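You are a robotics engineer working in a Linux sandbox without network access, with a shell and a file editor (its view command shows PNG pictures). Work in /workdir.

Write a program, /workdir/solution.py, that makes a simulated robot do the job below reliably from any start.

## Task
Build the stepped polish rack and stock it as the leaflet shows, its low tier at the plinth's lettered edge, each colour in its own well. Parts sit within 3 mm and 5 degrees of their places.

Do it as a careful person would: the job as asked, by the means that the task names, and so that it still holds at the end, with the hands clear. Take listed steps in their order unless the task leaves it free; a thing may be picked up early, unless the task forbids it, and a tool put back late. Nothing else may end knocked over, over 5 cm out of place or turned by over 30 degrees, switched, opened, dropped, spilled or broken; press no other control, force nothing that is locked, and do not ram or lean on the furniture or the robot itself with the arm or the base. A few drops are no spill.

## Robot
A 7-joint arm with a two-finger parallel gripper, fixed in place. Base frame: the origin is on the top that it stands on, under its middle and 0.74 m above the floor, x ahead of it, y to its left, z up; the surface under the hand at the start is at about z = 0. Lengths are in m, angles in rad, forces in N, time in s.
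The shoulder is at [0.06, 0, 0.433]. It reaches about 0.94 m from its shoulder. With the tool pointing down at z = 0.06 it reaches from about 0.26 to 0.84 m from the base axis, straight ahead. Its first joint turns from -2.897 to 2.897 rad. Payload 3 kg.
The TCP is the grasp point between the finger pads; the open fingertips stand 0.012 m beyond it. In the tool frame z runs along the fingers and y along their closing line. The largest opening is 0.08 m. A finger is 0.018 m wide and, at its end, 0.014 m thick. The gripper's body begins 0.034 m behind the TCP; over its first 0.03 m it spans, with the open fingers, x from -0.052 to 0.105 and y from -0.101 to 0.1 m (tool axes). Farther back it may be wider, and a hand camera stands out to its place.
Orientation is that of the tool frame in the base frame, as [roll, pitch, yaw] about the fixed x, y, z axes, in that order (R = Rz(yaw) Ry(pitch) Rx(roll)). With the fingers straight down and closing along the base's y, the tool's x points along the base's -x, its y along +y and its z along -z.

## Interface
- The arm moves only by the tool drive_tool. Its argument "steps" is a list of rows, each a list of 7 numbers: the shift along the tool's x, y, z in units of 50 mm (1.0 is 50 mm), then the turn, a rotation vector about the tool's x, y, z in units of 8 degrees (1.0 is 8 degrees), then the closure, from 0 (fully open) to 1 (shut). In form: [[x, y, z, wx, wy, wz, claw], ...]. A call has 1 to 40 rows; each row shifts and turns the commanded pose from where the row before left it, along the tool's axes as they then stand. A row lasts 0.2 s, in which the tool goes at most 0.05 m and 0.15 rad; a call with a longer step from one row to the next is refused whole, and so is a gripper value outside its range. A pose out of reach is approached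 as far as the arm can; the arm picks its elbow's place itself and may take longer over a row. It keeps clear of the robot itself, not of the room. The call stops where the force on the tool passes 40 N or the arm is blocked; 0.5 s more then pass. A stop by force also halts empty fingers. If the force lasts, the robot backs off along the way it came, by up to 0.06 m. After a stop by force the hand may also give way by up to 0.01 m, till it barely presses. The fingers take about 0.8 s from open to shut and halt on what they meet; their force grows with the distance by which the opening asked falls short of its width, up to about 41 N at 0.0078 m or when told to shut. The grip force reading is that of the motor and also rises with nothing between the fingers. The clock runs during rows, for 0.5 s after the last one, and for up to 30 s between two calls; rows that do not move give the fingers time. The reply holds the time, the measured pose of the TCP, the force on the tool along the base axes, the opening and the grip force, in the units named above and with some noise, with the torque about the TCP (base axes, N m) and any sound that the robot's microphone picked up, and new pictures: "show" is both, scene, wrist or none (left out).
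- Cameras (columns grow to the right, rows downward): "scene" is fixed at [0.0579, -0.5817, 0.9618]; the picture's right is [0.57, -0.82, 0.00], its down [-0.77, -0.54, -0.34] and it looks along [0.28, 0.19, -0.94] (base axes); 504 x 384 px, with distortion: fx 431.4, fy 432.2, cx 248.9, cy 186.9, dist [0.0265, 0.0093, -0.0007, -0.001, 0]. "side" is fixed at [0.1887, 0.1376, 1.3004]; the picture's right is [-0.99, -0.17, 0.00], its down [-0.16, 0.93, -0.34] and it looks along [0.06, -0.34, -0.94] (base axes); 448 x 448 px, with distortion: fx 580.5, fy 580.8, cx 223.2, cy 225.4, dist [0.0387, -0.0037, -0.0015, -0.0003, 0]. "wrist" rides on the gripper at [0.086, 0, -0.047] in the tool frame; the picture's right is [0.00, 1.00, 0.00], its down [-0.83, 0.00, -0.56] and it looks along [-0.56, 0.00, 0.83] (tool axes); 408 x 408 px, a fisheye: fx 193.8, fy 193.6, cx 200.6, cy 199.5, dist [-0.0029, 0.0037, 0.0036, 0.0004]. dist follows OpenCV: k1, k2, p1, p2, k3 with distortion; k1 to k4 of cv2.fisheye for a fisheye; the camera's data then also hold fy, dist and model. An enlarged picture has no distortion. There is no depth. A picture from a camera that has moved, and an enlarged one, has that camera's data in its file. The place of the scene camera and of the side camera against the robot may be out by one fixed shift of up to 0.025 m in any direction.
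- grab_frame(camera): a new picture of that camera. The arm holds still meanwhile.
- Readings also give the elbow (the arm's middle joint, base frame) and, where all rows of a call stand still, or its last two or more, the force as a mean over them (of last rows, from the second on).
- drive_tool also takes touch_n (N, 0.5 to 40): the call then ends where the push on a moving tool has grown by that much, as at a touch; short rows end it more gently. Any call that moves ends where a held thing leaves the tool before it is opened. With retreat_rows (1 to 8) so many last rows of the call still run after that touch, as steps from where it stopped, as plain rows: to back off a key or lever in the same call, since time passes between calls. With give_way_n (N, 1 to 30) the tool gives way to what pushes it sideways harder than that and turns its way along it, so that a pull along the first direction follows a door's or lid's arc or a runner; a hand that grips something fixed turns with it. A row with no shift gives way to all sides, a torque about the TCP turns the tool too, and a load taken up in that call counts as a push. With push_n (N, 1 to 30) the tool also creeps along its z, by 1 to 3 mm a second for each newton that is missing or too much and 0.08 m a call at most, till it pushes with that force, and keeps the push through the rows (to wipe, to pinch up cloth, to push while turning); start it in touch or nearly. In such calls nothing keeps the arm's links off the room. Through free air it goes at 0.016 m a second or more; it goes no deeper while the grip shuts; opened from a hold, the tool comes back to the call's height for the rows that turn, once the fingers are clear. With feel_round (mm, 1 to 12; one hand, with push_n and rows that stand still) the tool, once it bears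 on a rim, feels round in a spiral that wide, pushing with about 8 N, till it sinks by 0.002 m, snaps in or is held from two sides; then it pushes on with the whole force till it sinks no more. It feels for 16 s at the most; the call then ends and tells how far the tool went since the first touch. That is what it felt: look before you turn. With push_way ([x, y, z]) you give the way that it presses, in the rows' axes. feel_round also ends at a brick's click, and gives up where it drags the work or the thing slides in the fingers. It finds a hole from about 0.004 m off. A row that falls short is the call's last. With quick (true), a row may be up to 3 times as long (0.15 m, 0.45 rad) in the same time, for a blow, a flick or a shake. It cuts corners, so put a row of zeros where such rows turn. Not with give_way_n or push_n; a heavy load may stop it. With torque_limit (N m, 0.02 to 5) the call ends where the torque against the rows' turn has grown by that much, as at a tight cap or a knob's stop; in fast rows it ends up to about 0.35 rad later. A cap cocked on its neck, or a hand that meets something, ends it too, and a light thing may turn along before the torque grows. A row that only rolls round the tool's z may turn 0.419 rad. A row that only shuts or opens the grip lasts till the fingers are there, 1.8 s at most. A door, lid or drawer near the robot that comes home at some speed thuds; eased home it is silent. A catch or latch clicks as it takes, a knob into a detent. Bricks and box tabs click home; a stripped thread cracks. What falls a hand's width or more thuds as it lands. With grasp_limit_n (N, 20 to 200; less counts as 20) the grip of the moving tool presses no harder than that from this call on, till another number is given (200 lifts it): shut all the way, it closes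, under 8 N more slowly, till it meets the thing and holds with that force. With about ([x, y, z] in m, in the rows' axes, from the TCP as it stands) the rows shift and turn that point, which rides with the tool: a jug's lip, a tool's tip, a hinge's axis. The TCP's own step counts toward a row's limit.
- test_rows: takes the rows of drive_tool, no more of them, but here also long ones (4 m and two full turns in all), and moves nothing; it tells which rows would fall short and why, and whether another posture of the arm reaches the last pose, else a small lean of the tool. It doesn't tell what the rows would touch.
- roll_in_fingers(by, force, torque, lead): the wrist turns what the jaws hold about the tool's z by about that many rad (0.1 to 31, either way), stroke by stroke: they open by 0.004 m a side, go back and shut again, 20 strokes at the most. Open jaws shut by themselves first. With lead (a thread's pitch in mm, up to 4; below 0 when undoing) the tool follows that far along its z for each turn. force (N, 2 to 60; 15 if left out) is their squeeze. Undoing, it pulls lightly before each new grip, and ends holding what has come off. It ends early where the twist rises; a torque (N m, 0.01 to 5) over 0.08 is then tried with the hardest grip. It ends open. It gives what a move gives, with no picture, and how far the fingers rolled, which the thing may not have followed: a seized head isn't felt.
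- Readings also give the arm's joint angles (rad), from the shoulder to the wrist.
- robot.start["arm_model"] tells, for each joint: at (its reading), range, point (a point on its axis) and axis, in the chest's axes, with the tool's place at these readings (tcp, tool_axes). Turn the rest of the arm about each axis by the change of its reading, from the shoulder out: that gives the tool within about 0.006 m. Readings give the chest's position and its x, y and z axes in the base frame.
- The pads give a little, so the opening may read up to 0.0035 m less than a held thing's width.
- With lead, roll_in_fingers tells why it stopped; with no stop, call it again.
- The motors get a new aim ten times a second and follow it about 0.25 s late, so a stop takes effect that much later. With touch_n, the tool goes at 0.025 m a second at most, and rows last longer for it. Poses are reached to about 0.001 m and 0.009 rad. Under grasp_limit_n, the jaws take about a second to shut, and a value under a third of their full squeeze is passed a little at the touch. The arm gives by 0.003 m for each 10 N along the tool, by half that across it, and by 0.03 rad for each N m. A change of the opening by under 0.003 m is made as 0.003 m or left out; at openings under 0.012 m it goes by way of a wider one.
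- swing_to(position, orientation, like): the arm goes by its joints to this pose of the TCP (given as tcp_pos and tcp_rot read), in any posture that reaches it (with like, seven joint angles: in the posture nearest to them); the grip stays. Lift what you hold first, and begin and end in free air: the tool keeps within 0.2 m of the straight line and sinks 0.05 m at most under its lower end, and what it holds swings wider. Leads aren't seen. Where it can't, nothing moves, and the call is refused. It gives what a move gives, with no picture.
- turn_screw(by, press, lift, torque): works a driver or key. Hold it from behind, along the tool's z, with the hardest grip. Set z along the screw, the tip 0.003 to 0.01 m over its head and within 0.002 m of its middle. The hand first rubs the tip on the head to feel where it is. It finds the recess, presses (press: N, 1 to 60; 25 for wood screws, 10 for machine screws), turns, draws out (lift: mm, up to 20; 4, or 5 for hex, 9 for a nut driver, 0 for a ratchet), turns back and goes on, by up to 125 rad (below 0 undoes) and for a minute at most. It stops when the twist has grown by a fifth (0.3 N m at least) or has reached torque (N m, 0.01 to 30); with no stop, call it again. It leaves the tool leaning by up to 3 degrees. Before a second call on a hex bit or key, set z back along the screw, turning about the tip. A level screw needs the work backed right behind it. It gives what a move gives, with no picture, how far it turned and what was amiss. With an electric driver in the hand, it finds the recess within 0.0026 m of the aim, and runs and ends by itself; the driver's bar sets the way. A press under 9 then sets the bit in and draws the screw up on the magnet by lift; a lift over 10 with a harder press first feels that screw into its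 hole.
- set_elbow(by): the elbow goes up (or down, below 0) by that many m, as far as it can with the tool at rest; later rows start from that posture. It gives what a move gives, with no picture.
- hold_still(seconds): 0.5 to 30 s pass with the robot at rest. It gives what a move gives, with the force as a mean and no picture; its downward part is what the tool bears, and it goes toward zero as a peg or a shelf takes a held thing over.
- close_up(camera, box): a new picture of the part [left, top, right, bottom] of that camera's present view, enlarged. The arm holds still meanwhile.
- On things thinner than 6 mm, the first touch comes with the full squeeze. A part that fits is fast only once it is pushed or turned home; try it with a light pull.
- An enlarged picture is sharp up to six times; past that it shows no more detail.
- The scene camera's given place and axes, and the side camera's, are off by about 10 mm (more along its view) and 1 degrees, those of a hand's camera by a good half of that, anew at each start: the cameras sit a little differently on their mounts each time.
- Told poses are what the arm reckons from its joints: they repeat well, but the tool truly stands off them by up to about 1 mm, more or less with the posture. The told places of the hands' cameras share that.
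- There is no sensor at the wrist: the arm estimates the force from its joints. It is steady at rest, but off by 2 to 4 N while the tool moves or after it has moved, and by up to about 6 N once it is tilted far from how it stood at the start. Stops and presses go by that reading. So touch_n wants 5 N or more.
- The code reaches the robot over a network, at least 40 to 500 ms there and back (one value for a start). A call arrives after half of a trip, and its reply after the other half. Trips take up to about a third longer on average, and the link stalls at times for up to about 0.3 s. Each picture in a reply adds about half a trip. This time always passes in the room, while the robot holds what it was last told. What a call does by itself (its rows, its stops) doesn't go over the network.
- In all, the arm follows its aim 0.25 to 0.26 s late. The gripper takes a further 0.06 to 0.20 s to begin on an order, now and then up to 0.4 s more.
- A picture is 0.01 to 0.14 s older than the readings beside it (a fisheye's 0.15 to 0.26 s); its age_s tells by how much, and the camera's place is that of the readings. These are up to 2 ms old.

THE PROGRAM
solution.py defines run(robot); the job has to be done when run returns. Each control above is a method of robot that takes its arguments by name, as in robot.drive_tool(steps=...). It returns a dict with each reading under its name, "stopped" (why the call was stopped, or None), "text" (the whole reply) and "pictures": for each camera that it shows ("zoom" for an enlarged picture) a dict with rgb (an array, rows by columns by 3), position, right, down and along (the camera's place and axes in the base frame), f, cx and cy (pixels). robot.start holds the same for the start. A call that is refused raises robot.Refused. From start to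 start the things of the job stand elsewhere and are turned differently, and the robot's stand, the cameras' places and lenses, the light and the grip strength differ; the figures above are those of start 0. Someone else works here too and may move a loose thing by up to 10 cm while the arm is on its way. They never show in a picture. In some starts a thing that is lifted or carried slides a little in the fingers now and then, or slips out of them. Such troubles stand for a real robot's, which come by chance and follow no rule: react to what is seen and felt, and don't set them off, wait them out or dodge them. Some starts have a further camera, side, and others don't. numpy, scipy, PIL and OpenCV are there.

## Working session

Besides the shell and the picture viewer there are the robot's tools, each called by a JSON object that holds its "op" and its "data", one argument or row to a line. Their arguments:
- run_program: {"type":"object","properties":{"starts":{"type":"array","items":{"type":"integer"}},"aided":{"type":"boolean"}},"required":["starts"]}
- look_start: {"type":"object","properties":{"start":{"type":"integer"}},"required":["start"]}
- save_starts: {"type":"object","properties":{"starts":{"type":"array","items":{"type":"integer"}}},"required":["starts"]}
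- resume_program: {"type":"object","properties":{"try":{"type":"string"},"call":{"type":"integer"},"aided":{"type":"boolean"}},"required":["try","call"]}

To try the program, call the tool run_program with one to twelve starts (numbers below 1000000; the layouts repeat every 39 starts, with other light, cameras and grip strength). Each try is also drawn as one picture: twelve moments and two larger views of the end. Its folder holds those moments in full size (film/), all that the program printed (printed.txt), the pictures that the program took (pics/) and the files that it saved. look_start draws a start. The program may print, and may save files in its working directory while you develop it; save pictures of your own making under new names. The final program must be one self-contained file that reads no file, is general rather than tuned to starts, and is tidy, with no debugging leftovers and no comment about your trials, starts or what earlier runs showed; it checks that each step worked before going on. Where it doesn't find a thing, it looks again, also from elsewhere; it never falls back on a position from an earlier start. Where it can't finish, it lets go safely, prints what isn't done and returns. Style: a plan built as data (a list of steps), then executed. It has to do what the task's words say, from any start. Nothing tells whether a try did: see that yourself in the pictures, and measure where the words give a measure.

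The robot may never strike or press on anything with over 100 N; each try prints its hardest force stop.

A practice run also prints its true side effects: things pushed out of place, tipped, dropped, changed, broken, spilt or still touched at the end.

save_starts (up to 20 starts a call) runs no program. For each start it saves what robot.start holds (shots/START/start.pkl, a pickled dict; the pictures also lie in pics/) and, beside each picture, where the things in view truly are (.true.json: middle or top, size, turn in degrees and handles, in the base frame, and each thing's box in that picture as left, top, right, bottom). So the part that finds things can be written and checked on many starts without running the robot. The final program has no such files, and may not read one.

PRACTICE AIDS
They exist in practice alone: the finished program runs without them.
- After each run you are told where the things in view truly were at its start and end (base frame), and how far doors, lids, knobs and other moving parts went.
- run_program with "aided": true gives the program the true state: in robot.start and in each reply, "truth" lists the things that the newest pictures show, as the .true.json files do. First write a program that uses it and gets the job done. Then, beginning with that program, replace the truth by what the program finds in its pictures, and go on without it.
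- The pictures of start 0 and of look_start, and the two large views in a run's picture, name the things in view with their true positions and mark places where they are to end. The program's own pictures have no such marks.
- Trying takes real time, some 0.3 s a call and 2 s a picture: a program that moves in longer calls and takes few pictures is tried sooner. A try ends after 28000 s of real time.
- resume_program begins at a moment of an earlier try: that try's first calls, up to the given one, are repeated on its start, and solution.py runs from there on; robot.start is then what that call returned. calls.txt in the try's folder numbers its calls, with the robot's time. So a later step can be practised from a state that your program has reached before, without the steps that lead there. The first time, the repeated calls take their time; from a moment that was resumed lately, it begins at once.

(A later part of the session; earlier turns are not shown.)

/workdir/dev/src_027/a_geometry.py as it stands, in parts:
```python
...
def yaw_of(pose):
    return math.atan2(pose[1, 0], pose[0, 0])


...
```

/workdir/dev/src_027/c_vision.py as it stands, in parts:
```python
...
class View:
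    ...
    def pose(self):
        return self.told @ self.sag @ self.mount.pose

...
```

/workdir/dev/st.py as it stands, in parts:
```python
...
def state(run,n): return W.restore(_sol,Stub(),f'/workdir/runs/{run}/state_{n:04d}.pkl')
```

```bash
cd /workdir; cat src/k_*
```

```text
# ---------------------------------------------------------------- the job

TOUCH = 7
ATTEMPTS, ROUNDS = 6, 6
NEAREST, LEAST_ENTRY = 0.255, 3 * MM
PECKS = [(0, 0), (0, 0), (0.8, 0), (-0.8, 0), (0, 0.8), (0, -0.8), (2, 0), (-2, 0), (0, 1.8), (0, -1.8)]
SLIPS = ([(drop, 0, 0, twist) for twist in (0, -4, 4, -8, 8, -13, 13) for drop in (0, 3, 7, 12, 18, 24)]
         + [(0, stray, 0, 0) for stray in (-6, 6, -12, 12)] + [(0, 0, roll, 0) for roll in (-5, 5, -10, 10)])
SETTING_DOWN = [(0, [0 * EZ, 0.025 * EZ, 0.045 * EZ])]


class Job(Scout):
    """Carries out the steps of the plan."""

    def __init__(self, robot):
        super().__init__(robot)
        self.step = self.taken = None

    # ---- handling one part

    def take(self, kind, transfer):
        arm, bench, part, grasp = self.arm, self.bench, transfer.part, transfer.grasp
        part.pose = transfer.take.pose
        arm.set_fingers(grasp.opening)
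        self.travel(along(transfer.take.way, part.pose @ grasp.pose)[-1], transfer.take.joints)
        views = arm.look(carry(part.pose, kind.marks), 0.08)
        if not bench.confirm(part, views):
            raise Trouble("the part is not where it was")
        bench.review(views[:1], part)
        if bench.missing():
            bench.discover(views, part.place, 0.25, sure=0.6)
        route = along(transfer.take.way, part.pose @ grasp.pose)
        if bench.room(part).hand_gap(hand(grasp.opening), route[0]) < -MM:
            bench.balks.append(route[0])
            raise Trouble("the part has shifted")
        arm.move(backed_off(route[0]))
        if not (arm.drive(backed_off(route[0], 0.007), stride=0.005, touch_n=TOUCH) and arm.drive(route[0], stride=0.002, touch_n=TOUCH)):
            arm.move(backed_off(arm.pose, MM))
        if gap(arm.goal, route[0])[0] > grasp.spare + 0.5 * MM:
            bench.balks.append(route[0])
            raise Trouble("the fingers met something")
        arm.set_fingers(0)
        if not max(grasp.width - 0.006, 0.0007) < arm.opening < grasp.width + 0.003:
            bench.balks.append(route[0])
            bench.lose(part)
            arm.set_fingers(grasp.opening)
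            raise Trouble("the fingers did not close on the part")
        bench.pick_up(part)
        self.taken = grasp.settled.pose @ shift(*offset(route[0], arm.goal)[:3] * (1, 0, 1))
        self.grasp, arm.holding = replace(grasp.settled, pose=self.taken), arm.opening
        arm.move(route[1], stride=0.006)
        arm.move(route[2])

    def measure_grip(self, kind, points=()):
        """Finds how the part sits in the fingers, however it has slid; gives the views, which also cover the points.
        The pads centre the part, so what it seems to lie off their middle goes into the camera's calibration."""
        arm, bench, part = self.arm, self.bench, self.bench.held
        views = arm.look([*carry(arm.pose @ inverse(self.grasp.pose), kind.marks), *points])
        tool, rolls = views[0].tool, kind is RAILS and self.grasp.rough
        play, loose = np.maximum(kind.play, 3 * rolls), (1, 0, 1, kind is RAILS, 1, rolls)
        jaws = Solids([(tool, [slab(0.009, arm.opening / 2, (-0.034, 0.011))])])

        def slip_of(pose):
            return offset(np.eye(4), inverse(tool) @ pose @ self.taken)

        def fitted(pose, reaches):
            body = Body(part.shape if rolls else part.shape.close, tool @ nudge(slip_of(pose) * loose) @ inverse(self.taken))
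            fit([Freedom([body], tool, spread((2, 0.7, 2.5), play))], views, bench.bodies, reaches)
            return body

        best, merit = None, -math.inf
        for drop, stray, *angles in SLIPS:
            doubt = 0.004 * drop + 0.015 * abs(stray) + sum((0.2 + 0.005 * abs(angle)) / ease for angle, ease in zip(angles, play) if angle)
            if 0.9 - doubt > merit:
                slipped = shift(*drop * MM * downhill(tool)) @ tool @ shift(stray * MM) @ turn(np.r_[angles, 0] * DEG)
                body = fitted(slipped @ inverse(self.grasp.pose), (4, 2.5, 1.5, 1))
                doubt += jaws.gap_to(part.shape.body, body.pose) > 0
                best, merit = max((best, merit), (body, body.support - doubt), key=lambda pair: pair[1])
        body = fitted(best.pose, (2.5, 1.5, 1, 0.7))
        aside = slip_of(body.pose)[1]
        arm.mount.pose = shift(x=-aside * (body.support > 0.7)) @ arm.mount.pose
        part.pose, part.support = shift(*-aside * tool[:3, 1]) @ body.pose, body.support
        self.grasp.pose = inverse(part.pose) @ tool
        return views

    def lower(self, goal, clearance):
        """Brings the tool over a goal and down till the part touches, or the hand nearly does;
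        tells how far short of the goal it stays."""
        arm, room, bare = self.arm, self.bench.room(), hand(self.arm.opening)
        over = shift(z=clearance) @ goal
        arm.move(shift(z=max(0, arm.goal[2, 3] - over[2, 3])) @ over, over, stride=0.008)
        ends = [shift(z=z) @ goal for z in np.arange(-0.006, clearance, 0.5 * MM)]
        arm.drive(next((end for end in ends if room.hand_gap(bare, end) > 0.7 * MM), over), stride=0.003, touch_n=TOUCH)
        return arm.pose[2, 3] - goal[2, 3]

    def let_go(self):
        """Opens the fingers and draws them back; the part counts as lost till it is seen again."""
        self.arm.set_fingers(self.grasp.opening)
        self.give_up_part(lingers=True)
        self.arm.move(backed_off(self.arm.goal), stride=0.01)

    def give_up_part(self, lingers):
        bench = self.bench
        bench.held.pose = self.arm.pose @ inverse(self.grasp.pose)
        bench.lose(bench.held, lingers)
        bench.held = None

    def peck(self, step, twin):
        """Lowers the held part, turned as one of its twins, into its holes; looks afresh before each try."""
        arm, bench, kind, waiting = self.arm, self.bench, step.kind, self.arm.goal
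        for aside in PECKS:
            mouths = [carry(bench.built[host].pose, point) + kind.depth * EZ for host, point, _ in step.mates]
            bench.measure_rack(self.measure_grip(kind, mouths), step.hosts, bench.held)
            if bench.rack_lost:
                raise Trouble("the rack is not where it was")
            seat = bench.seat(step) @ twin
            short = self.lower(seat @ shift(*np.array(aside) * MM) @ self.grasp.pose, kind.depth + 0.005)
            if self.is_in(kind, seat, short):
                return arm.move(shift(z=0.7 * MM) @ arm.goal)
            cramped = not arm.stopped and short > kind.depth - LEAST_ENTRY
            arm.move(shift(z=waiting[2, 3] - arm.goal[2, 3]) @ arm.goal, waiting, stride=0.008)
            if cramped:
                break
        self.grasp.rough = True
        raise Trouble("the part does not go in")

    def is_in(self, kind, seat, short):
        """Whether the lowered part is in its holes. Unless it touched at just their depth, it may have turned in the
        fingers instead, and a look has to tell. Where the hand had to stop high, it may still fall a little."""
        touched = bool(self.arm.stopped)
        allowed = 3 * MM if touched else kind.depth - LEAST_ENTRY
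        if short > allowed or (touched and abs(short) < 1.5 * MM):
            return short < allowed
        self.measure_grip(kind)
        off = carry(self.bench.held.pose, kind.marks) - carry(seat, kind.marks)
        say("   is_in", touched, "%.1f" % (short * 1000), off[0] * 1000, off[-1] * 1000)
        return np.abs(off[:, :2]).max() < 3.5 * MM and -4.5 * MM < off[:, 2].min() and off[:, 2].max() < np.clip(short, 0, 0.005) + 4.5 * MM

    def set_down(self, kind, leg):
        part = self.bench.held
        self.travel(along(leg.way, leg.pose @ self.grasp.pose)[-1], leg.joints)
        self.measure_grip(kind)
        self.lower(leg.pose @ self.grasp.pose, 0.018)
        self.let_go()
        self.bench.loose.append(Body(part.shape, at_rest(kind, leg.pose), part.colour, astray=True))

    def insert(self, step, leg):
        kind, part = step.kind, self.bench.held
        self.travel(along(leg.way, leg.pose @ self.grasp.pose)[-1], leg.joints)
        self.peck(step, inverse(self.bench.seat(step)) @ leg.pose)
        if kind is TIERS:
            self.draw_outward()
        release = self.arm.goal
        self.let_go()
        for _ in range(3):
            if self.check_seat(step, part).lean < 3.5 * DEG or kind is not RAILS:
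                break
            self.straighten(release)

    def check_seat(self, step, part):
        """Looks from just above whether the part that was let go is in its seat; gives it as it shows there."""
        arm, bench = self.arm, self.bench
        arm.move(shift(z=0.02) @ arm.goal)
        aslant = shift(*-0.03 * bench.built["plinth"].pose[:3, 1]) @ arm.goal
        passed = follow(arm.joints, between(arm.goal, aslant, 0.01))
        if step.kind is RAILS and passed is not None and bench.room().gap_along(passed, self.solids()) > 0.008:
            arm.move(aslant)
        views = arm.look(carry(part.pose, step.kind.marks) if step.kind is RAILS else ())
        bench.measure_rack(views, step.hosts, part)
        seated = self.note_seated(step, views)
        if not seated:
            bench.built.pop(step.name, None)
            bench.shaken = True
            raise Trouble("the part does not sit right")
        return seated

    def straighten(self, release):
        """Pinches a part that leans in its seat upright, from the pose in which it was let go."""
        arm = self.arm
        arm.move(shift(z=0.02) @ backed_off(release), backed_off(release))
        if arm.drive(shift(z=MM) @ release, stride=0.004, touch_n=TOUCH):
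            arm.set_fingers(0)
            arm.set_fingers(self.grasp.opening)
        arm.move(backed_off(arm.goal), stride=0.01)

    def draw_outward(self):
        """Slides the rack a little away from the robot, by the tier in the hand, if it is too near to be stocked."""
        arm, bench = self.arm, self.bench
        plinth, start = bench.built["plinth"], arm.goal
        outward, back = (bench.held.place - SHOULDER) * (1, 1, 0), plinth.pose[:3, 1]
        way = shift(*back * min(NEAREST - np.linalg.norm(outward), bench.leeway))
        others = bench.room(*bench.built.values()).things
        if (way[:3, 3] @ unit(outward) > 0.008 and unit(outward) @ back > 0.7
                and others.gap_to(PLINTH.body, way @ plinth.pose) > 0.005):
            arm.drive(way @ start, stride=0.004, touch_n=3 * TOUCH)
            moved = (arm.goal - start)[:3, 3]
            bench.leeway -= np.linalg.norm(moved)
            bench.place_rack(shift(*moved) @ plinth.pose)

    # ---- working through the plan

    def resting_places(self, kind, stances):
        """Where a part may be set down: a rail across the top tier, a side on the plinth, others where tiers have lain."""
        bench, shape = self.bench, kind.shape
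        if kind is RAILS:
            spots = [bench.built["top tier"].pose @ level(x, 0.013, TIER_TOP + BAR_RADIUS, math.pi / 2) for x in (-0.07, 0.023, 0.07)]
            return [spot @ stance for spot in spots for stance in stances]
        spots = [b.pose for b in bench.vacated if b.shape is TIER]
        if kind is SIDES:
            spots = [bench.built["plinth"].pose @ shift(x, 0, PLINTH_TOP) for x in (0, -0.02, 0.02)]
        return [spot @ shape.lowered(stance @ shift(*-shape.middle)) for spot in spots for stance in stances]

    def stages(self, step, part):
        """Where a step's part may be brought: to its seat, or else to resting places that are ever further from it."""
        bench, kind, shape = self.bench, step.kind, step.kind.shape
        things = Solids([(b.pose, b.shape.solids) for b in bench.bodies + bench.fixtures if b is not part and b.shape is not shape.holder])
        stages = [Stage([bench.seat(step)], ways_in(step, bench.seat(step)), SLACK * (kind is RAILS))]
        for stances in kind.stances:
            poses = [pose for pose in self.resting_places(kind, stances) if things.gap_to(shape.body, shift(z=0.005) @ pose) > 0.003]
            stages.append(Stage(poses, SETTING_DOWN, 3 * SLACK * (kind is RAILS)))
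        return stages

    def put(self, step, leg):
        return self.set_down(step.kind, leg) if leg.way is SETTING_DOWN[0][1] else self.insert(step, leg)

    def go_on_with_held(self, step):
        """Fits the part that is still in the hand, or else sets it down."""
        kind, room = step.kind, self.bench.room()
        for stage in self.stages(step, self.bench.held)[self.grasp.rough:]:
            options = legs(kind, self.grasp, alike(kind, stage.poses), stage.ways, room, max(stage.slack, SLACK))
            leg = best_leg(options, self.grasp, room, self.arm.joints)
            if leg:
                return self.put(step, leg)
        raise Impasse("there is no place for the part")

    def attempt(self, step):
        """Brings the step's part a stage further: into the rack, or to where it can be taken better."""
        bench, kind = self.bench, step.kind
        if not bench.built:
            self.find_front(self.survey())
        if bench.rack_lost:
            self.search_rack()
        if bench.held:
            return self.go_on_with_held(step)
        if step.sort in bench.missing():
            return self.search(step)
        if bench.shaken:
            return self.inspect()
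        parts = [b for b in bench.loose if (b.shape, b.colour) == step.sort]
        for group in [[b] for b in parts if b.astray] + [[b for b in parts if not b.astray]]:
            rooms = {part: bench.room(part) for part in group}
            transfer = rooms and next_transfer(kind, rooms, self.stages(step, group[0]), self.arm.joints)
            if transfer:
                self.take(kind, transfer)
                return self.put(step, transfer.put)
        for part in parts:
            if part.astray:
                bench.doubt(part)
                raise Absence("there is no way to take the part as it seems to lie")
        raise Impasse("there is no way to take the part")

    def recover(self):
        """Takes the hand back if it met trouble close to something, and notes a part that it has lost."""
        try:
            if roominess(self.bench.room(), self.solids(), self.arm.goal) < 0.012:
                self.arm.drive(backed_off(self.arm.goal, 0.03), stride=0.01, touch_n=2 * TOUCH)
        except Trouble as trouble:
            print(trouble)
        if self.bench.held and self.arm.holding is None:
            self.give_up_part(lingers=False)
            self.bench.shaken = True

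    def persist(self, name, action, done):
        """Repeats an action till its aim is reached or it has met too much trouble."""
        troubles = 0
        for _ in range(3 * ATTEMPTS):
            if done() or troubles >= ATTEMPTS:
                break
            try:
                action()
            except Trouble as trouble:
                print(f"{name}: {trouble}")
                troubles += trouble.weight
                self.recover()

    def empty_hand(self):
        """Sets a held part down on a resting place, or else lowers it till it touches and lets go."""
        arm = self.arm
        self.grasp.rough = True
        try:
            self.go_on_with_held(self.step)
        except Trouble:
            if arm.holding is None:
                raise
            arm.drive(shift(z=-self.solids().underside(arm.goal)) @ arm.goal, stride=0.005, touch_n=TOUCH)
            self.let_go()

    def perform(self, step):
        self.step = step
        self.persist(step.name, lambda: self.attempt(step), lambda: step not in self.ready())
        self.persist(step.name, self.empty_hand, lambda: not self.bench.held)

    def withdraw(self):
        """Lifts the hand well clear of everything."""
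        arm = self.arm
        arm.drive(rises(self.bench.room(), self.solids(), arm.goal, arm.joints)[:4][-1][0])

    def left_to_do(self):
        return [step for step in PLAN if step.name not in self.bench.built]

    def ready(self):
        return [step for step in self.left_to_do() if all(name in self.bench.built for name in step.needs)]


def run(robot):
    job = Job(robot)
    for count in range(ROUNDS):
        open_steps = job.left_to_do()
        for step in open_steps:
            job.perform(step)
        if count and job.left_to_do() == open_steps:
            break
        if not job.left_to_do():
            job.bench.shaken = True
            job.persist("last look", job.inspect, lambda: not job.bench.shaken)
        if not job.left_to_do():
            break
    job.withdraw()
    print("Not done: " + ", ".join(step.name for step in job.left_to_do()) if job.left_to_do() else "The rack is built and stocked.")
```

```bash
cd /workdir; ls runs | tail -12; cat dev/lg.sh; for r in 027_start80 027_start69 027_start83; do echo "=== $r"; dev/lg.sh $r 170 | tail -45; done; cat dev/t11.py; cat dev/t57.py
```

```text
024_start41
024_start43
024_start44
024_start90
025_start44
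026_start43
027_start129
027_start60
027_start69
027_start80
027_start82
027_start83
#!/bin/bash
grep -v -E "^   fit |the force on the tool changed|^   review" /workdir/runs/$1/log.txt | cut -c1-${2:-160}
=== 027_start80
STEP left side #0 t=0
PRINT left side: there is no clear way for the arm
STEP left side #3 t=4
PRINT left side: there is no clear way for the arm
STEP left side #6 t=22
PRINT left side: there is no clear way for the arm
STEP left side #9 t=40
PRINT left side: there is no clear way for the arm
STEP left side #12 t=58
PRINT left side: there is no clear way for the arm
STEP left side #15 t=74
PRINT left side: there is no clear way for the arm
STEP left side #18 t=91
PRINT left side: there is no clear way for the arm
STEP left side #21 t=109
PRINT left side: there is no clear way for the arm
STEP left side #24 t=126
PRINT left side: there is no clear way for the arm
STEP left side #27 t=142
PRINT left side: there is no clear way for the arm
STEP left side #30 t=158
PRINT left side: there is no clear way for the arm
STEP left side #33 t=174
PRINT left side: there is no clear way for the arm
PRINT Not done: left side, right side, low tier, middle tier, top tier, rail of the low tier, rail of the middle tier, rail of the top tier, red bottle, orange bottle, ye
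goal errors (50, 90, 99 %) [[0.3316624790355342, 0.3741657386773695, 0.576437219327457], [1.8808831965394162, 1.8808831965394162, 2.093528245339683]]
real 465 s, cpu 175, rss 464 MB, clock 205, calls 37
=== 027_start69
STEP left side #0 t=0
lettering {-1: 0.8283298167173879, 1: 8.016528697687038} 0.9939713639788997 missing []
  take #20 t=81 side  [ 95.68 456.13  66.24] w 10 tool z [ 0.    0.17 -0.98] at [ 0. 34. 88.] cost 4.7 0.5 [ 0.22  0.78  1.14  2.42 -1.21  0.93 -0.07]
PRINT left side: there is no clear way for the arm
STEP left side #21 t=112
  take #21 t=112 side  [ 95.68 456.13  66.24] w 10 tool z [ 0.    0.17 -0.98] at [ 0. 34. 88.] cost 8.7 0.5 [ 0.22  0.78  1.14  2.42 -1.21  0.93 -0.07]
PRINT left side: there is no clear way for the arm
STEP left side #21 t=112
  take #21 t=112 side  [ 95.68 456.13  66.24] w 10 tool z [ 0.   -0.34 -0.94] at [ 0. 34. 88.] cost 7.1 2.3 [ 0.43  0.49  0.76  2.67 -0.38 -0.   -0.88]
   confirm [-0.73 -0.46 -0.15] 0.94 
   #32 off goal by 1.1 mm 0.004 rad [ 1.04 -0.25 -0.18] [ 0.42  0.49  0.77  2.67 -0.39  0.   -0.88]
   took w 9.6 F 29.7
   grip slid [-0.1  -0.   -0.23 -0.12 -6.1   0.26] w 9.6 sup 0.87
   rack share 0.98 of 572
   lowered: short 0.4 [-0.3, 0.6, 2.0]
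   rack share 0.94 of 272
   seated? left side [-0.66 -0.31 -0.31 -5.55  3.07 -1.56] 0.75 126
STEP right side #50 t=167
PRINT right side: there is no way to take the part
STEP right side #50 t=167
PRINT right side: there is no way to take the part
PRINT Not done: right side, low tier, middle tier, top tier, rail of the low tier, rail of the middle tier, rail of the top tier, red bottle, orange bottle, yellow bottle
goal errors (50, 90, 99 %) [[0.49961980617282814, 0.8379406212947524, 1.0228252388539616], [3.579950646545158, 5.15285452968942, 6.038396790130143]]
real 382 s, cpu 99, rss 683 MB, clock 171, calls 51
=== 027_start83
   rack share 0.97 of 630
   lowered: short -0.0 [1.0, -1.7, 0.0]
   #41 off goal by 1.0 mm 0.006 rad [0.93 0.43 0.18] [-0.63  0.51 -0.04  2.47  0.08  0.13  0.19]
   #42 off goal by 1.6 mm 0.007 rad [1.53 0.14 0.37] [-0.61  0.41 -0.06  2.51  0.07  0.2   0.2 ]
   rack share 0.95 of 276
   seated? left side [-0.14  0.3   0.2   5.51 -2.44 -2.21] 0.74 192
STEP right side #45 t=133
  take #45 t=133 side  [453.87 -39.8   66.14] w 10 tool z [-0.   -0.17 -0.98] at [ 0. 34. 88.] cost 0.4 0.2 [-0.77  0.27  0.52  2.68  0.13  0.28  1.18]
   confirm [0.15 0.55 0.45] 0.88 
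   took w 9.7 F 34.1
   #60 off goal by 1.1 mm 0.005 rad [ 0.12 -0.95  0.44] [-0.99  0.09  0.    2.44 -0.02  0.78 -0.04]
   grip slid [ 0.14 -0.   -0.92  0.19 -4.25 -2.41] w 9.7 sup 0.84
   rack share 0.87 of 709
   lowered: short 0.6 [0.8, 0.2, 0.6]
   #70 off goal by 1.0 mm 0.004 rad [ 0.98 -0.2   0.07] [-1.01  0.42 -0.04  2.42 -0.01  0.47 -0.11]
   #71 off goal by 1.0 mm 0.004 rad [ 0.86 -0.54  0.05] [-1.01  0.36 -0.05  2.43 -0.01  0.52 -0.11]
   rack share 0.87 of 357
   seated? right side [ 0.09  0.49  0.14  4.98 -0.71  1.18] 0.76 170
STEP low tier #73 t=163
  take #73 t=163 tier  [350.14 -39.82  16.45] w 47 tool z [ 0.  0. -1.] at [ 0.  0. 13.] cost 2.5 0.3 [-0.41  0.49 -0.02  2.65 -1.86 -0.01 -0.14]
   #75 off goal by 2.2 mm 0.004 rad [ 2.08 -0.59  0.47] [-0.98 -0.05 -0.08  2.41 -0.03  0.95 -0.1 ]
   confirm [-0.33  0.45 -0.12] 0.99 
   took w 46.7 F 34.4
   grip slid [-0.54  0.   -0.11  4.4  -0.76 -2.6 ] w 46.7 sup 0.98
   rack share 0.82 of 164
   lowered: short 1.0 [1.7, -0.4, -1.6]
   rack share 0.84 of 238
   seated? low tier [ 0.33  0.44  0.95 -2.47  0.82 -2.13] 0.99 358
STEP middle tier #101 t=197
  take #101 t=197 tier  [276.32 -39.76  16.55] w 47 tool z [ 0.  0. -1.] at [ 0.  0. 13.] cost 2.6 0.4 [-0.69  0.47  0.18  2.75 -2.34  0.11  0.24]
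   confirm [-0.04  0.32 -0.07] 0.99 
   took w 46.7 F 33.8
   grip slid [-0.11  0.   -0.25  1.1   1.16 -1.89] w 46.7 sup 0.95
   rack share 0.87 of 202
   lowered: short 0.7 [0.3, 0.3, -0.6]
   rack share 0.85 of 366
   seated? middle tier [ 0.3   0.53  0.38 -2.14  0.36 -2.48] 0.94 358
STEP top tier #129 t=228
PRINT top tier: there is no way to take the part
STEP top tier #129 t=228
PRINT top tier: there is no way to take the part
   #130 off goal by 1.7 mm 0.000 rad [-0.65  1.44  0.6 ] [-1.19  0.04  0.31  2.69 -0.02  0.42 -1.49]
PRINT Not done: top tier, rail of the low tier, rail of the middle tier, rail of the top tier, red bottle, orange bottle, yellow bottle, green bottle, teal bottle, blue b
goal errors (50, 90, 99 %) [[0.4671448163505518, 0.9648832011899701, 1.750072404485709], [3.9999999999999436, 6.245966864685865, 7.55390464783596]]
real 608 s, cpu 157, rss 689 MB, clock 260, calls 130
from lab import *
import time
def bench_for(s):
    B=Bench(); T=true_bodies(s); pl=[b for b in T if b.shape is PLINTH][0]
    B.built['plinth']=pl; B.loose=[b for b in T if b is not pl]
    cols=iter("red orange yellow green teal blue purple pink black".split())
    for b in B.loose:
        if b.shape is BOTTLE: b.colour=next(cols)
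    rot=s in (10,21,28,30)
    r=[b for b in T if b.shape is RAIL]; far=max(r,key=lambda b:b.place[0])
    B.loose.append(Body(LEAFLET,(level(.49,.21,.004,-45*DEG) if rot else level(.505,far.place[1]+.08,.004,-90*DEG))@LEAFLET.rests[0]))
    d=unit((pl.place-SHOULDER)*(1,1,0)); pl.pose=shift(*d*float(os.environ.get('PUSH',0))*MM)@pl.pose
    B.ground+=[p for b in T for p in carry(b.pose,b.shape.corners)]
    return B
class Fake(Job):
    def __init__(j,B,verbose):
        j.bench=B; j.out=[]; j.verbose=verbose; j.moved=[]; j.grasp=None
        class A: pass
        j.arm=A(); j.arm.joints=np.array([-.3,-.3,0,2.68,0,.76,0]); j.arm.goal=forward(j.arm.joints)[0][0]; j.arm.opening=.08; j.arm.holding=None
    def go(j,pose,joints):
        room,so=j.bench.room(),j.solids()
        try: r=passage(room,so,j.arm.goal,j.arm.joints,pose,joints)
        except Hindrance: j.bench.balks.append(pose); j.out.append('HIND'); raise
        first=[q for p,q in rises(room,so,j.arm.goal,j.arm.joints) if gap(p,r[0])[0]<1e-6][0]; st=[first]+r[1]; c=room.gap_along(np.vstack([swept(a,b) for a,b in zip(st,st[1:])]),so)
        j.arm.goal,j.arm.joints=pose,joints
        return '%d%s'%(c*1000,'p'*(len(r[1])-1)),c
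    def take(j,kind,tr):
        j.arm.opening=tr.grasp.opening; j.c1=j.go(along(tr.take.way,tr.take.pose@tr.grasp.pose)[-1],tr.take.joints); j.tr=tr
        j.bench.pick_up(tr.part); j.grasp=replace(tr.grasp.settled); j.arm.opening=tr.grasp.width
    def lay(j,leg,name):
        tr=j.tr; g=j.grasp; c2=j.go(along(leg.way,leg.pose@g.pose)[-1],leg.joints)
        hg=[j.bench.room().hand_gap(hand(g.opening),l.pose@g.pose)*1000 for l in (tr.take,leg)]
        if j.verbose or tr.cost>5 or min(hg)<2 or min(j.c1[1],c2[1])<.010 or name[0]=='R':
            j.out.append('%s:%.1f+%.1f+%.1f/w%d,%d°/%d,%d/%s,%s'%(name+('[%.0f,%.1f]'%(g.pose[0,3]*1000,g.pose[2,3]*1000-34.5) if g.width<.005 else ''),g.cost,tr.take.cost,tr.put.cost,g.width*1000,round(math.degrees(math.acos(min(1,-g.pose[2,2])))),*hg,j.c1[0],c2[0]))
        p=j.bench.held; j.bench.held=None; p.pose=leg.pose; return p
    def set_down(j,kind,leg): p=j.lay(leg,'R'); j.bench.loose.append(p); p.astray=True; p.pose=at_rest(kind,leg.pose)
    def insert(j,step,leg): j.bench.built[step.name]=j.lay(leg,step.name[:3] if step.kind is not RAILS else 'r'+step.name[12])
def simulate(s,verbose=False,B=None,steps=PLAN):
    B=B or bench_for(s); t0=time.time(); j=Fake(B,verbose); j.search=lambda sort:None
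    for step in steps:
        parts=[b for b in B.loose if (b.shape,b.colour)==step.sort]
        if not parts: continue
        try:
            for _ in range(6):
                try: j.attempt(step)
                except Hindrance: pass
                if step.name in B.built: break
            else: raise Trouble
        except Trouble:
            j.out.append(step.name+':FAIL'); p=B.held or parts[0]; B.held=None; p.pose=B.seat(step); B.loose=[b for b in B.loose if b is not p]; B.built[step.name]=p
    print(s,'%.0fs'%(time.time()-t0),' '.join(j.out),flush=True)
if __name__=='__main__':
    for s in map(int,sys.argv[1:]): simulate(s,verbose=len(sys.argv)<3)
"""t57.py RUN... : leaflet candidates after each survey view"""
from show import *
for run in sys.argv[1:]:
    Fs=[f for f in fits(run) if f['who']=='calibrate']
    seen=set()
    for F in Fs:
        V=restore(run,F); k=len(wide(V))
        if k in seen or (k>3 and F is not Fs[-1]): continue
        seen.add(k)
        B=Bench(); B.loose=bodies(F['after']); B.calibrate(V,V[0].mount,(1,))
        C=Chart(wide(V),np.mean([v.tool[:3,3] for v in wide(V)],0),.62,B.white,.27); out=[]
        for pose,score in C.sweep(LEAFLET,LEAFLET.rests[0],'',2):
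            b=B.settle(LEAFLET,'',pose,V); out.append('%.2f %s %4.0f° %.2f/%.0f'%(score,np.round(b.pose[:2,3]*1000),yaw_of(b.pose)/DEG,b.support,b.evidence))
        print(run,k,' | '.join(out),flush=True)
```

```bash
cd /workdir; cat dev/wrap.py; cat dev/devsol.py; cat dev/build.py; cat dev/t55.py; cat dev/t61.py; cat dev/t48.py; cat dev/st.py; cat dev/lab.py
```

```text
"""dev only: logging around the built program"""
import sys,time,traceback,pickle,os; sys.path.insert(0,'/workdir/dev')
import builtins,numpy as np,cv2,re
def pack(b): return (b.shape.name,b.colour,b.pose.copy())
def make(S,after=None,drops=None):
    log=open('log.txt','w')
    def say(*a): print(*a,file=log,flush=True)
    np.set_printoptions(precision=2,suppress=True,linewidth=220)
    def both(*a): say('PRINT',*a); print(*a)
    S.print=both; S.say=say
    CALLS=[]; TILT={}
    class R:
        def __init__(s,r): s._r=r; s.start=r.start; s.Refused=r.Refused; s.n=0; s.truth=None; s.clock=0; s.last=r.start
        def __getattr__(s,name):
            def call(**kw):
                s.n+=1
                try: r=getattr(s._r,name)(**kw)
                except s.Refused as e: s.n-=1; say('   #%d %s REFUSED %s from %s to %s'%(s.n,name,str(e)[:200],list(s.last['joint angles']),np.round(kw.get('like',[]),3).tolist())); raise
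                if 'tcp_pos' in r: CALLS.append((s.n,name,{k:r[k] for k in ('clock','tcp_pos','tcp_rot','force','joint angles','gripper_width','stopped')}))
                if 'truth' in r:
                    s.truth=r['truth']; T=s.truth['things'] if isinstance(s.truth,dict) else s.truth
                    for t in T or []:
                        z=round(t['centre'][2]*1000)
                        for h in (63,98,133):
                            if t['name']=='guard rail' and abs(z-h)<=1 and t['tilt']<10 and TILT.get(h)!=t['tilt']: TILT[h]=t['tilt']; say('   #%d TILT of rail at %d: %s'%(s.n,h,t['tilt']))
                s.clock=r.get('clock',s.clock)
                if 'tcp_pos' in r: s.last=r
                if name=='swing_to' and np.abs(np.array(r['joint angles'])-kw['like'])[[1,3,4,5,6]].max()>.12: say('   #%d swing ended off by'%s.n,np.array(r['joint angles'])-kw['like'])
                for p in r.get('pictures',{}).values(): p['n']=s.n
                snd=re.findall(r'(?im)^.*(?:sound|heard|click|thud).*$',r.get('text',''))
                if r.get('stopped') or snd: say('   #%d %s t=%.0f F=%s w=%s %s %s'%(s.n,name,s.clock,r.get('force'),r.get('gripper_width'),(r.get('stopped') or '')[:80]+' at %s'%r.get('tcp_pos'),snd))
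                return r
            return call
    init=S.View.__init__
    def vinit(self,picture,*a,**k): init(self,picture,*a,**k); self.n=picture.get('n',0)
    S.View.__init__=vinit
    fit=S.fit; FITS=[]
    def lfit(freedoms,views,scene=(),reaches=(4,2.5,1.5,1,0.7),mount=None):
        who=sys._getframe(1).f_code.co_name
        before=[pack(b) for f in freedoms for b in f.bodies]
        fit(freedoms,views,scene,reaches,mount)
        if who in('settle','add_landmarks') or (who=='fitted' and reaches[-1]>1): return
        say('   fit %s #%d:'%(who,views[-1].n),' | '.join('%s %s %s'%(f.bodies[0].shape.name,np.round(f.moved*1000,1),' '.join('%.2f'%b.support for b in f.bodies)) for f in freedoms[:1 if mount else 9]),('mount %s'%(S.offset(np.eye(4),mount.pose)*1000)) if mount else '')
        FITS.append(dict(who=who,views=[(v.n,v.pose,v.tool,v.screens,v.mount.pose) for v in views],before=before,after=[pack(b) for f in freedoms for b in f.bodies],scene=[pack(b) for b in scene]))
    S.fit=lfit
    def around(cls,name,f,post=None):
        if not hasattr(cls,name): return
        g=getattr(cls,name)
        def h(self,*a,**k):
            f and f(self,*a,**k); r=g(self,*a,**k); post and post(self,r,*a,**k); return r
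        setattr(cls,name,h)
    def ontake(job,kind,tr):
        g=tr.grasp.pose; say('  take #%d t=%.0f'%(job.arm.robot.n,job.arm.robot.clock),tr.part.shape.name,tr.part.colour,tr.part.place*1000,'w %.0f'%(tr.grasp.width*1000),'tool z',g[:3,2],'at',g[:3,3]*1000,'cost %.1f %.1f'%(tr.take.cost,tr.put.cost),tr.take.joints)
    def onattempt(job,step):
        b=job.bench; say('STEP',step.name,'#%d t=%.0f'%(job.arm.robot.n,job.arm.robot.clock))
        pickle.dump(dict(loose=[pack(x)+(x.astray,) for x in b.loose],built={k:pack(x) for k,x in b.built.items()},white=b.white,ground=b.ground,mount=job.arm.mount.pose,vacated=[pack(x) for x in b.vacated],fixtures=[pack(x) for x in b.fixtures],goal=job.arm.goal,claw=job.arm.claw,last_seen={(k[0].name,k[1]):v for k,v in b.last_seen.items()}),open('state_%04d.pkl'%job.arm.robot.n,'wb'))
    def aftergrip(job,r,*a,**k):
        first=getattr(job,'_g0',None)
        say('   grip slid',S.offset(first,job.grasp.pose)*1000,'w %.1f'%(job.arm.opening*1000),'sup %.2f'%job.bench.held.support)
    def ontook(job,r,kind,tr): job._g0=tr.grasp.pose.copy(); say('   took w %.1f F %s'%(job.arm.opening*1000,job.arm.robot.last.get('gripper_force')))
    around(S.Job,'take',ontake,ontook); around(S.Job,'attempt',onattempt); around(S.Job,'measure_grip',None,aftergrip)
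    around(S.Job,'lower',None,lambda job,r,*a,**k:say('   lowered: short %.1f'%(r*1000),job.arm.robot.last.get('force')))
    note=S.Arm._note; SHORT=[]
    def lnote(arm,reply,goal):
        try: return note(arm,reply,goal)
        finally:
            if goal is not None and not arm.stopped:
                g=S.gap(arm.pose,goal); SHORT.append(g)
                if g[0]>.001 or g[1]>.01: say('   #%d off goal by %.1f mm %.3f rad'%(arm.robot.n,g[0]*1000,g[1]),S.offset(goal,arm.pose)[:3]*1000,arm.joints)
    S.Arm._note=lnote
    def truth_of(job,step):
        name={'side':'stepped side','tier':'rack tier','rail':'guard rail','bottle':'gel polish'}[step.kind.shape.name]
        T=job.arm.robot.truth; T=T['things'] if isinstance(T,dict) else T
        known=[b for b in job.bench.bodies if b.shape is step.kind.shape]
        for t in T or []:
            if t['name']==name:
                d=min([np.linalg.norm(b.place-t['centre']) for b in known]+[1])
                if d>.004 or t['tilt']>3: say('   TRUTH',name,np.array(t['centre'])*1000,'yaw',t['yaw'],'tilt',t['tilt'],t['foot_top_z'],'nearest known %.0f mm'%(d*1000))
    search=S.Job.search
    def lsearch(job,step):
        try: search(job,step)
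        finally: truth_of(job,step)
    S.Job.search=lsearch
    around(S.Job,'straighten',lambda job,r:say('   STRAIGHTEN'))
    if drops:
        rng=np.random.default_rng(int(time.time()*1000)%2**31+os.getpid()); insert=S.Job.insert; seen=set()
        def dropping(job,step,leg):
            if step.name not in seen and rng.random()<drops.get(step.name,drops[step.kind.shape.name]):
                seen.add(step.name); arm=job.arm; u=rng.uniform(-.15,1.25); end=S.along(leg.way,leg.pose@job.grasp.pose)[-1]
                if u>1: job.travel(end,leg.joints)
                elif u>0:
                    here,stops,there=S.passage(job.bench.room(),job.solids(),arm.goal,arm.joints,end,leg.joints)
                    arm.move(here); arm.swing(arm.joints+u*(stops[0]-arm.joints))
                say('INJECT drop of',step.name,'u %.2f'%u,arm.pose[:3,3]*1000,'#%d'%arm.robot.n)
                v=rng.normal(0,.25,2) if 0<u<1 else np.zeros(2); o=1-(job.grasp.width+.008)/.08
                arm.robot.drive_tool(steps=[[v[0],v[1],0,0,0,0,o]]*2+[[-v[0],-v[1],0,0,0,0,o]]*2)
                arm._note(arm.robot.drive_tool(steps=[[0]*6+[1]]),None)
            seen.add(step.name)
            return insert(job,step,leg)
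        S.Job.insert=dropping
    def run(robot):
        t=time.time(); r=R(robot)
        try: (after or S.run)(r)
        except BaseException: say(traceback.format_exc()); print('EXC',traceback.format_exc()[-200:])
        pickle.dump(FITS,open('fits.pkl','wb'))
        import resource; say('goal errors (50, 90, 99 %)',np.percentile(np.array(SHORT or [(0,0)])*1000,[50,90,99],axis=0).T.tolist()); pickle.dump(CALLS,open('calls.pkl','wb')); say('real %.0f s, cpu %.0f, rss %.0f MB, clock %.0f, calls %d'%(time.time()-t,time.process_time(),resource.getrusage(0).ru_maxrss/1e3,r.clock,r.n))
    return run,say
def load():
    import build,types
    S=types.ModuleType('_sol'); sys.modules['_sol']=S
    src=build.source(); open('program.py','w').write(src); exec(compile(src,'program.py','exec'),S.__dict__); return S
def restore(S,robot,path):
    """a Job in the state saved at the beginning of an attempt"""
    d=pickle.load(open(path,'rb')); SH={s.name:s for s in (S.PLINTH,S.SIDE,S.TIER,S.RAIL,S.BOTTLE,S.LEAFLET,S.SIDE.holder,S.RAIL.holder)}; SH['holder']=S.SIDE.holder
    B=lambda t:S.Body(SH[t[0]],t[2],t[1],astray=len(t)>3 and t[3])
    job=S.Job(robot); b=job.bench
    b.loose=[B(t) for t in d['loose']]; b.built={k:B(t) for k,t in d['built'].items()}; b.vacated=[B(t) for t in d['vacated']]; b.fixtures=[B(t) for t in d['fixtures']]
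    b.white,b.ground=d['white'],d['ground']; b.last_seen={(SH[k[0]],k[1]):v for k,v in d['last_seen'].items()}
    job.arm.mount.pose,job.arm.goal,job.arm.claw=d['mount'],d['goal'],d['claw']
    return job
import sys; sys.path.insert(0,'/workdir/dev')
import wrap
def run(robot):
    S=wrap.load(); wrap.make(S)[0](robot)
import glob,sys,types
def source(upto='z'):
    return ''.join(open(f).read() for f in sorted(glob.glob('/workdir/src/*.py')) if f.split('/')[-1][0]<=upto)
def load(upto='z'):
    import os,linecache
    src=source(upto); name='/tmp/_sol_%d.py'%os.getpid(); open(name,'w').write(src)
    S=types.ModuleType('_sol'); sys.modules['_sol']=S; exec(compile(src,name,'exec'),S.__dict__); return S
if __name__=='__main__':
    import re
    open('/workdir/solution.py','w').write(''.join(l for l in source().splitlines(True) if not re.match(r'\s*say\(',l) and '# DEV' not in l))
"""t55.py RUN SHAPE : the discovery of the first survey, again"""
from show import *
import st
run=sys.argv[1]; sh=SH[sys.argv[2]]
F=[f for f in fits(run) if f['who']=='calibrate'][-1]; V=restore(run,F)
n=sorted(int(f[-8:-4]) for f in glob.glob(f'/workdir/runs/{run}/state_*'))[1]
B=st.state(run,n).bench; pl=B.built['plinth']; B.built={}; B.loose=[b for b in B.loose if b.shape in (TIER,)]+[pl]
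print([(v.n,np.round(v.pose[:3,3]*1000)) for v in V])
C=Chart(wide(V),pl.place,.62,B.white)
for pose,score in C.sweep(sh,np.eye(4),'',6):
    b=B.settle(sh,'',pose,V); print('%.2f'%score,pose[:3,3]*1000,'%.0f'%(yaw_of(pose)/DEG),b.place*1000,'%.2f %.0f'%(b.support,b.evidence))
mont([cv2.resize(v.rgb[:,:,::-1],None,fx=2,fy=2) for v in wide(V)],'/workdir/view/a.png',3,.67)
"""t61.py RUN:STATE : why the usual grasps can't be planned"""
from t11 import *
import st
run,n=sys.argv[1].split(':'); J=st.state(run,int(n)); B=J.bench; j=Fake(B,True)
step=[s for s in PLAN if s.name not in B.built][0]; kind=step.kind
for part in [b for b in B.loose if (b.shape,b.colour)==step.sort]:
    room=B.room(part); print(part.place*1000)
    for g in kind.grasps:
        tool=part.pose@g.pose; bare=hand(g.opening)
        a,b=room.hand_gap(bare,tool),room.hand_gap(bare,backed_off(tool))
        tk=legs(kind,g,[part.pose],ways_out(kind,part.place),room)
        bl=best_leg(tk,g,room,j.arm.joints) if tk else None
        P=postures(tool); ag=room.arm_gaps(P[::5]).max() if len(P) else -1
        stg=j.stages(step,part)
        pu=[legs(kind,g,alike(kind,s.poses),s.ways,room,s.slack) for s in stg[:2]]
        if min(a,b)>-.003: print('w%d'%(g.width*1000),g.pose[:3,2],g.pose[:3,3]*1000,'R' if g.rough else '','gaps %.1f %.1f'%(a*1000,b*1000),'legs',len(tk),'armgap %.1f'%(ag*1000),'take',bl and round(bl.cost,1),'puts',[len(p) for p in pu],bl and [bool(best_leg(p,g,room,bl.joints)) for p in pu])
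"""t48.py RUN:STATE ... : replan offline from a saved state"""
from t11 import *
import st
for a in sys.argv[1:]:
    run,n=a.split(':'); B=st.state(run,int(n)).bench
    step=[s for s in PLAN if s.name not in B.built][0]
    for b in B.loose:
        if b.astray and b.shape is TIER and b.pose[2,2]<0 and 'start24' not in run: b.pose=b.pose@TIER.settings[2]
    simulate(a,True,B,[step])
from lab import *
import pickle,wrap as W,_sol
class Stub:
    Refused=Exception
    start=dict(tcp_pos=[.4,0,.3],tcp_rot=[3.14,0,3.14],gripper_width=.08,stopped=None,**{'joint angles':[0,0,0,2.5,0,.6,0]})
def state(run,n): return W.restore(_sol,Stub(),f'/workdir/runs/{run}/state_{n:04d}.pkl')
import sys; sys.path.insert(0,'/workdir/dev')
import build,os; build.load(os.environ.get('UPTO','z'))
from _sol import *; import _sol; _sol.say=print if os.environ.get("SAY") else (lambda *a:None)
from util import loadpic,glob,save,truth; from mont import mont
np.set_printoptions(precision=2,suppress=True,linewidth=200)
def views_of(run,mount,opening=.08):
    fs=[f for f in sorted(glob.glob(f'/workdir/runs/{run}/pics/*.png')) if '000_' not in f]
    return [View(loadpic(f),opening,mount) for f in fs]
def true_bodies(s):
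    out=[]
    for t in truth(s):
        sh={'rack plinth':PLINTH,'stepped side':SIDE,'rack tier':TIER,'guard rail':RAIL,'gel polish':BOTTLE}[t['name']]
        if t['tilt']>20: continue
        out.append(Body(sh,level(*t['centre'][:2],t['foot_top_z'][0],t['yaw']*DEG)))
    return out
def draw(v,bodies,scene,k=2):
    im=cv2.resize(v.rgb,None,fx=k,fy=k,interpolation=cv2.INTER_CUBIC)
    for b in bodies:
        e=trace(v,b,scene,1*MM)
        if e is None: continue
        for a,m,c,s in zip(e['at'],e['miss'],e['clear'],e['scale']):
            ok=c>0.15 and abs(m)<max(.0003,.5/s)
            cv2.circle(im,tuple(int(x) for x in ((a+.5)*k-.5)*16),14,(0,255,0) if ok else (255,0,255),-1,cv2.LINE_AA,4)
    return im[:,:,::-1]
```

```bash
cd /workdir/dev; export OMP_NUM_THREADS=1; cat show.py; cat > t62.py <<'E'
"""t62.py RUN : state after survey"""
from show import *
import st
run=sys.argv[1]
ns=sorted(int(f[-8:-4]) for f in glob.glob(f'/workdir/runs/{run}/state_*'))
for n in ns[1:3]:
    B=st.state(run,n).bench
    print(n,[(b.shape.name,b.colour,np.round(b.pose[:3,3]*1000).tolist(),round(yaw_of(b.pose)/DEG)) for b in B.bodies], [b.shape.name for b in B.fixtures])
E
python3 t62.py 027_start80; python3 t62.py 027_start69; ls ../runs/027_start80 ../runs/027_start80/pics | head -60; head -30 ../runs/027_start80/log.txt | cut -c1-220
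```

```text
"""show.py run callnumber[:which] ... : overlay of the last fit that ended with that call"""
from lab import *
import pickle
SH={s.name:s for s in (PLINTH,SIDE,TIER,RAIL,BOTTLE,LEAFLET,SIDE.holder,RAIL.holder)}
def bodies(l): return [Body(SH[n],p.copy(),c) for n,c,p in l]
_cache={}
def pics(run):
    """call number -> picture file"""
    if run not in _cache:
        fs=[f for f in sorted(glob.glob(f'/workdir/runs/{run}/pics/*.png'),key=lambda f:int(f.split('/')[-1].split('_')[0])) if not f.split('/')[-1].startswith('000_')]
        calls=[l.split() for l in open(f'/workdir/runs/{run}/calls.txt')]
        ns=[int(c[0]) for c in calls if c[3] in('grab_frame','close_up')]
        ns=ns[len(ns)-len(fs):]; first=int(os.environ.get('FIRST',0))
        _cache[run]={n-first:f for n,f in zip(ns,fs)}
    return _cache[run]
def restore(run,F):
    V=[]
    for n,pose,tool,hnd,mp in F['views']:
        v=View(loadpic(pics(run)[n]),.08,Body(None,mp.copy())); v.sag=inverse(v.told)@pose@inverse(mp); v.screens=hnd; v.n=n; V.append(v)
    return V
def fits(run): return pickle.load(open(f'/workdir/runs/{run}/fits.pkl','rb'))
if __name__=='__main__':
    run=sys.argv[1]; ims=[]
    for a in sys.argv[3:]:
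        if a[0]=='p':
            ims.append(cv2.resize(cv2.imread(pics(run)[int(a[1:])]),None,fx=2,fy=2,interpolation=cv2.INTER_CUBIC)); continue
        n,_,who=a.partition(':')
        F=[f for f in fits(run) if f['views'][-1][0]==int(n) and f['who'].startswith(who)][-1]
        B=bodies(F['after']); 
        for v in restore(run,F)[-int(os.environ.get("LAST",4)):]: ims.append(draw(v,B,bodies(F['scene'])))
    mont(ims,'/workdir/view/a.png',int(sys.argv[2]),min(1,1650/816/int(sys.argv[2])))
21 [('tier', '', [7.0, 364.0, 8.0], -44), ('tier', '', [58.0, 417.0, 8.0], -44), ('tier', '', [-44.0, 311.0, 8.0], -44), ('side', '', [96.0, 456.0, 8.0], -134), ('side', '', [130.0, 492.0, 8.0], -134), ('rail', '', [493.0, 95.0, 8.0], -45), ('rail', '', [517.0, 120.0, 8.0], 134), ('rail', '', [468.0, 71.0, 8.0], -45), ('bottle', 'red', [345.0, -52.0, 8.0], 0), ('bottle', 'orange', [474.0, -17.0, 8.0], 0), ('bottle', 'yellow', [328.0, -2.0, 8.0], 0), ('bottle', 'green', [433.0, -58.0, 8.0], 0), ('bottle', 'teal', [282.0, -83.0, 14.0], -68), ('bottle', 'blue', [445.0, 32.0, 8.0], 0), ('bottle', 'purple', [386.0, -11.0, 8.0], 0), ('bottle', 'pink', [321.0, -139.0, -0.0], 0), ('bottle', 'black', [380.0, 77.0, 8.0], 1), ('plinth', '', [271.0, 218.0, 0.0], 139)] []
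50 [('tier', '', [7.0, 364.0, 8.0], -44), ('tier', '', [58.0, 417.0, 8.0], -44), ('tier', '', [-44.0, 311.0, 8.0], -44), ('side', '', [130.0, 492.0, 8.0], -134), ('rail', '', [493.0, 95.0, 8.0], -45), ('rail', '', [517.0, 120.0, 8.0], 134), ('rail', '', [468.0, 71.0, 8.0], -45), ('bottle', 'red', [345.0, -52.0, 8.0], 0), ('bottle', 'orange', [474.0, -17.0, 8.0], 0), ('bottle', 'yellow', [328.0, -2.0, 8.0], 0), ('bottle', 'green', [433.0, -58.0, 8.0], 0), ('bottle', 'teal', [282.0, -83.0, 14.0], -68), ('bottle', 'blue', [445.0, 32.0, 8.0], 0), ('bottle', 'purple', [386.0, -11.0, 8.0], 0), ('bottle', 'pink', [321.0, -139.0, -0.0], 0), ('bottle', 'black', [380.0, 77.0, 8.0], 1), ('plinth', '', [271.0, 218.0, 0.0], 139), ('side', '', [335.0, 162.0, 7.0], 139)] ['jaws']
../runs/027_start80:
calls.pkl
calls.txt
film
film.png
fits.pkl
log.txt
pics
printed.txt
program.py
solution.py
state_0000.pkl
state_0003.pkl
state_0006.pkl
state_0009.pkl
state_0012.pkl
state_0015.pkl
state_0018.pkl
state_0021.pkl
state_0024.pkl
state_0027.pkl
state_0030.pkl
state_0033.pkl

../runs/027_start80/pics:
000_scene.json
000_scene.png
000_wrist.json
000_wrist.png
003_wrist.json
003_wrist.png
007_wrist.json
007_wrist.png
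011_wrist.json
011_wrist.png
015_wrist.json
015_wrist.png
019_wrist.json
019_wrist.png
023_wrist.json
023_wrist.png
027_wrist.json
027_wrist.png
031_wrist.json
031_wrist.png
035_wrist.json
035_wrist.png
039_wrist.json
039_wrist.png
043_wrist.json
043_wrist.png
047_wrist.json
047_wrist.png
STEP left side #0 t=0
   fit calibrate #3: plinth [ 1.7  7.6 -0.  -0.2 -0.  19.1] 0.97 mount [-1.11 -1.39 11.13  2.68  3.36  0.29]
PRINT left side: there is no clear way for the arm
STEP left side #3 t=4
   fit calibrate #6: plinth [ 0.3  0.9 -0.  -0.1 -0.  -0.8] 0.97 mount [-0.26 -0.97 11.2   2.29  3.33  0.83]
PRINT left side: there is no clear way for the arm
STEP left side #6 t=22
   fit calibrate #9: plinth [ 0.1  0.2 -0.  -0.2 -0.  -0. ] 0.97 mount [-0.08 -0.9  11.2   2.2   3.48  0.9 ]
PRINT left side: there is no clear way for the arm
STEP left side #9 t=40
   fit calibrate #12: plinth [ 0.  -0.  -0.  -0.1 -0.  -0.1] 0.97 mount [-0.02 -0.88 11.26  2.24  3.26  0.83]
PRINT left side: there is no clear way for the arm
STEP left side #12 t=58
   fit calibrate #15: plinth [ 0.1  0.1 -0.  -0.2 -0.  -0.1] 0.97 mount [-0.05 -0.88 11.14  1.94  3.55  0.92]
PRINT left side: there is no clear way for the arm
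STEP left side #15 t=74
   fit calibrate #18: plinth [-0.   0.  -0.  -0.2 -0.   0.3] 0.97 mount [-0.02 -0.86 11.17  2.13  3.54  0.9 ]
PRINT left side: there is no clear way for the arm
STEP left side #18 t=91
   fit calibrate #21: plinth [-0.  -0.  -0.  -0.1 -0.  -0.1] 0.97 mount [-0.01 -0.85 11.21  2.24  3.4   0.86]
PRINT left side: there is no clear way for the arm
STEP left side #21 t=109
   fit calibrate #24: plinth [-0.  -0.1 -0.  -0.1 -0.   0.1] 0.97 mount [-0.01 -0.87 11.25  2.3   3.24  0.83]
PRINT left side: there is no clear way for the arm
STEP left side #24 t=126
   fit calibrate #27: plinth [ 0.1  0.1 -0.  -0.2 -0.  -0.2] 0.98 mount [-0.04 -0.88 11.14  1.97  3.46  0.89]
PRINT left side: there is no clear way for the arm
STEP left side #27 t=142
   fit calibrate #30: plinth [-0.1 -0.  -0.  -0.1 -0.   0.3] 0.97 mount [-0.01 -0.85 11.23  2.31  3.26  0.82]
PRINT left side: there is no clear way for the armTraceback (most recent call last):
  File "/workdir/dev/t62.py", line 7, in <module>
    B=st.state(run,n).bench
      ~~~~~~~~^^^^^^^
  File "/workdir/dev/st.py", line 6, in state
    def state(run,n): return W.restore(_sol,Stub(),f'/workdir/runs/{run}/state_{n:04d}.pkl')
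                             ~~~~~~~~~^^^^^^^^^^^^^^^^^^^^^^^^^^^^^^^^^^^^^^^^^^^^^^^^^^^^^^
  File "/workdir/dev/wrap.py", line 117, in restore
    b.loose=[B(t) for t in d['loose']]; b.built={k:B(t) for k,t in d['built'].items()}; b.vacated=[B(t) for t in d['vacated']]; b.fixtures=[B(t) for t in d['fixtures']]
                                                                                                                                            ~^^^
  File "/workdir/dev/wrap.py", line 115, in <lambda>
    B=lambda t:S.Body(SH[t[0]],t[2],t[1],astray=len(t)>3 and t[3])
                      ~~^^^^^^
KeyError: 'unseen'
```

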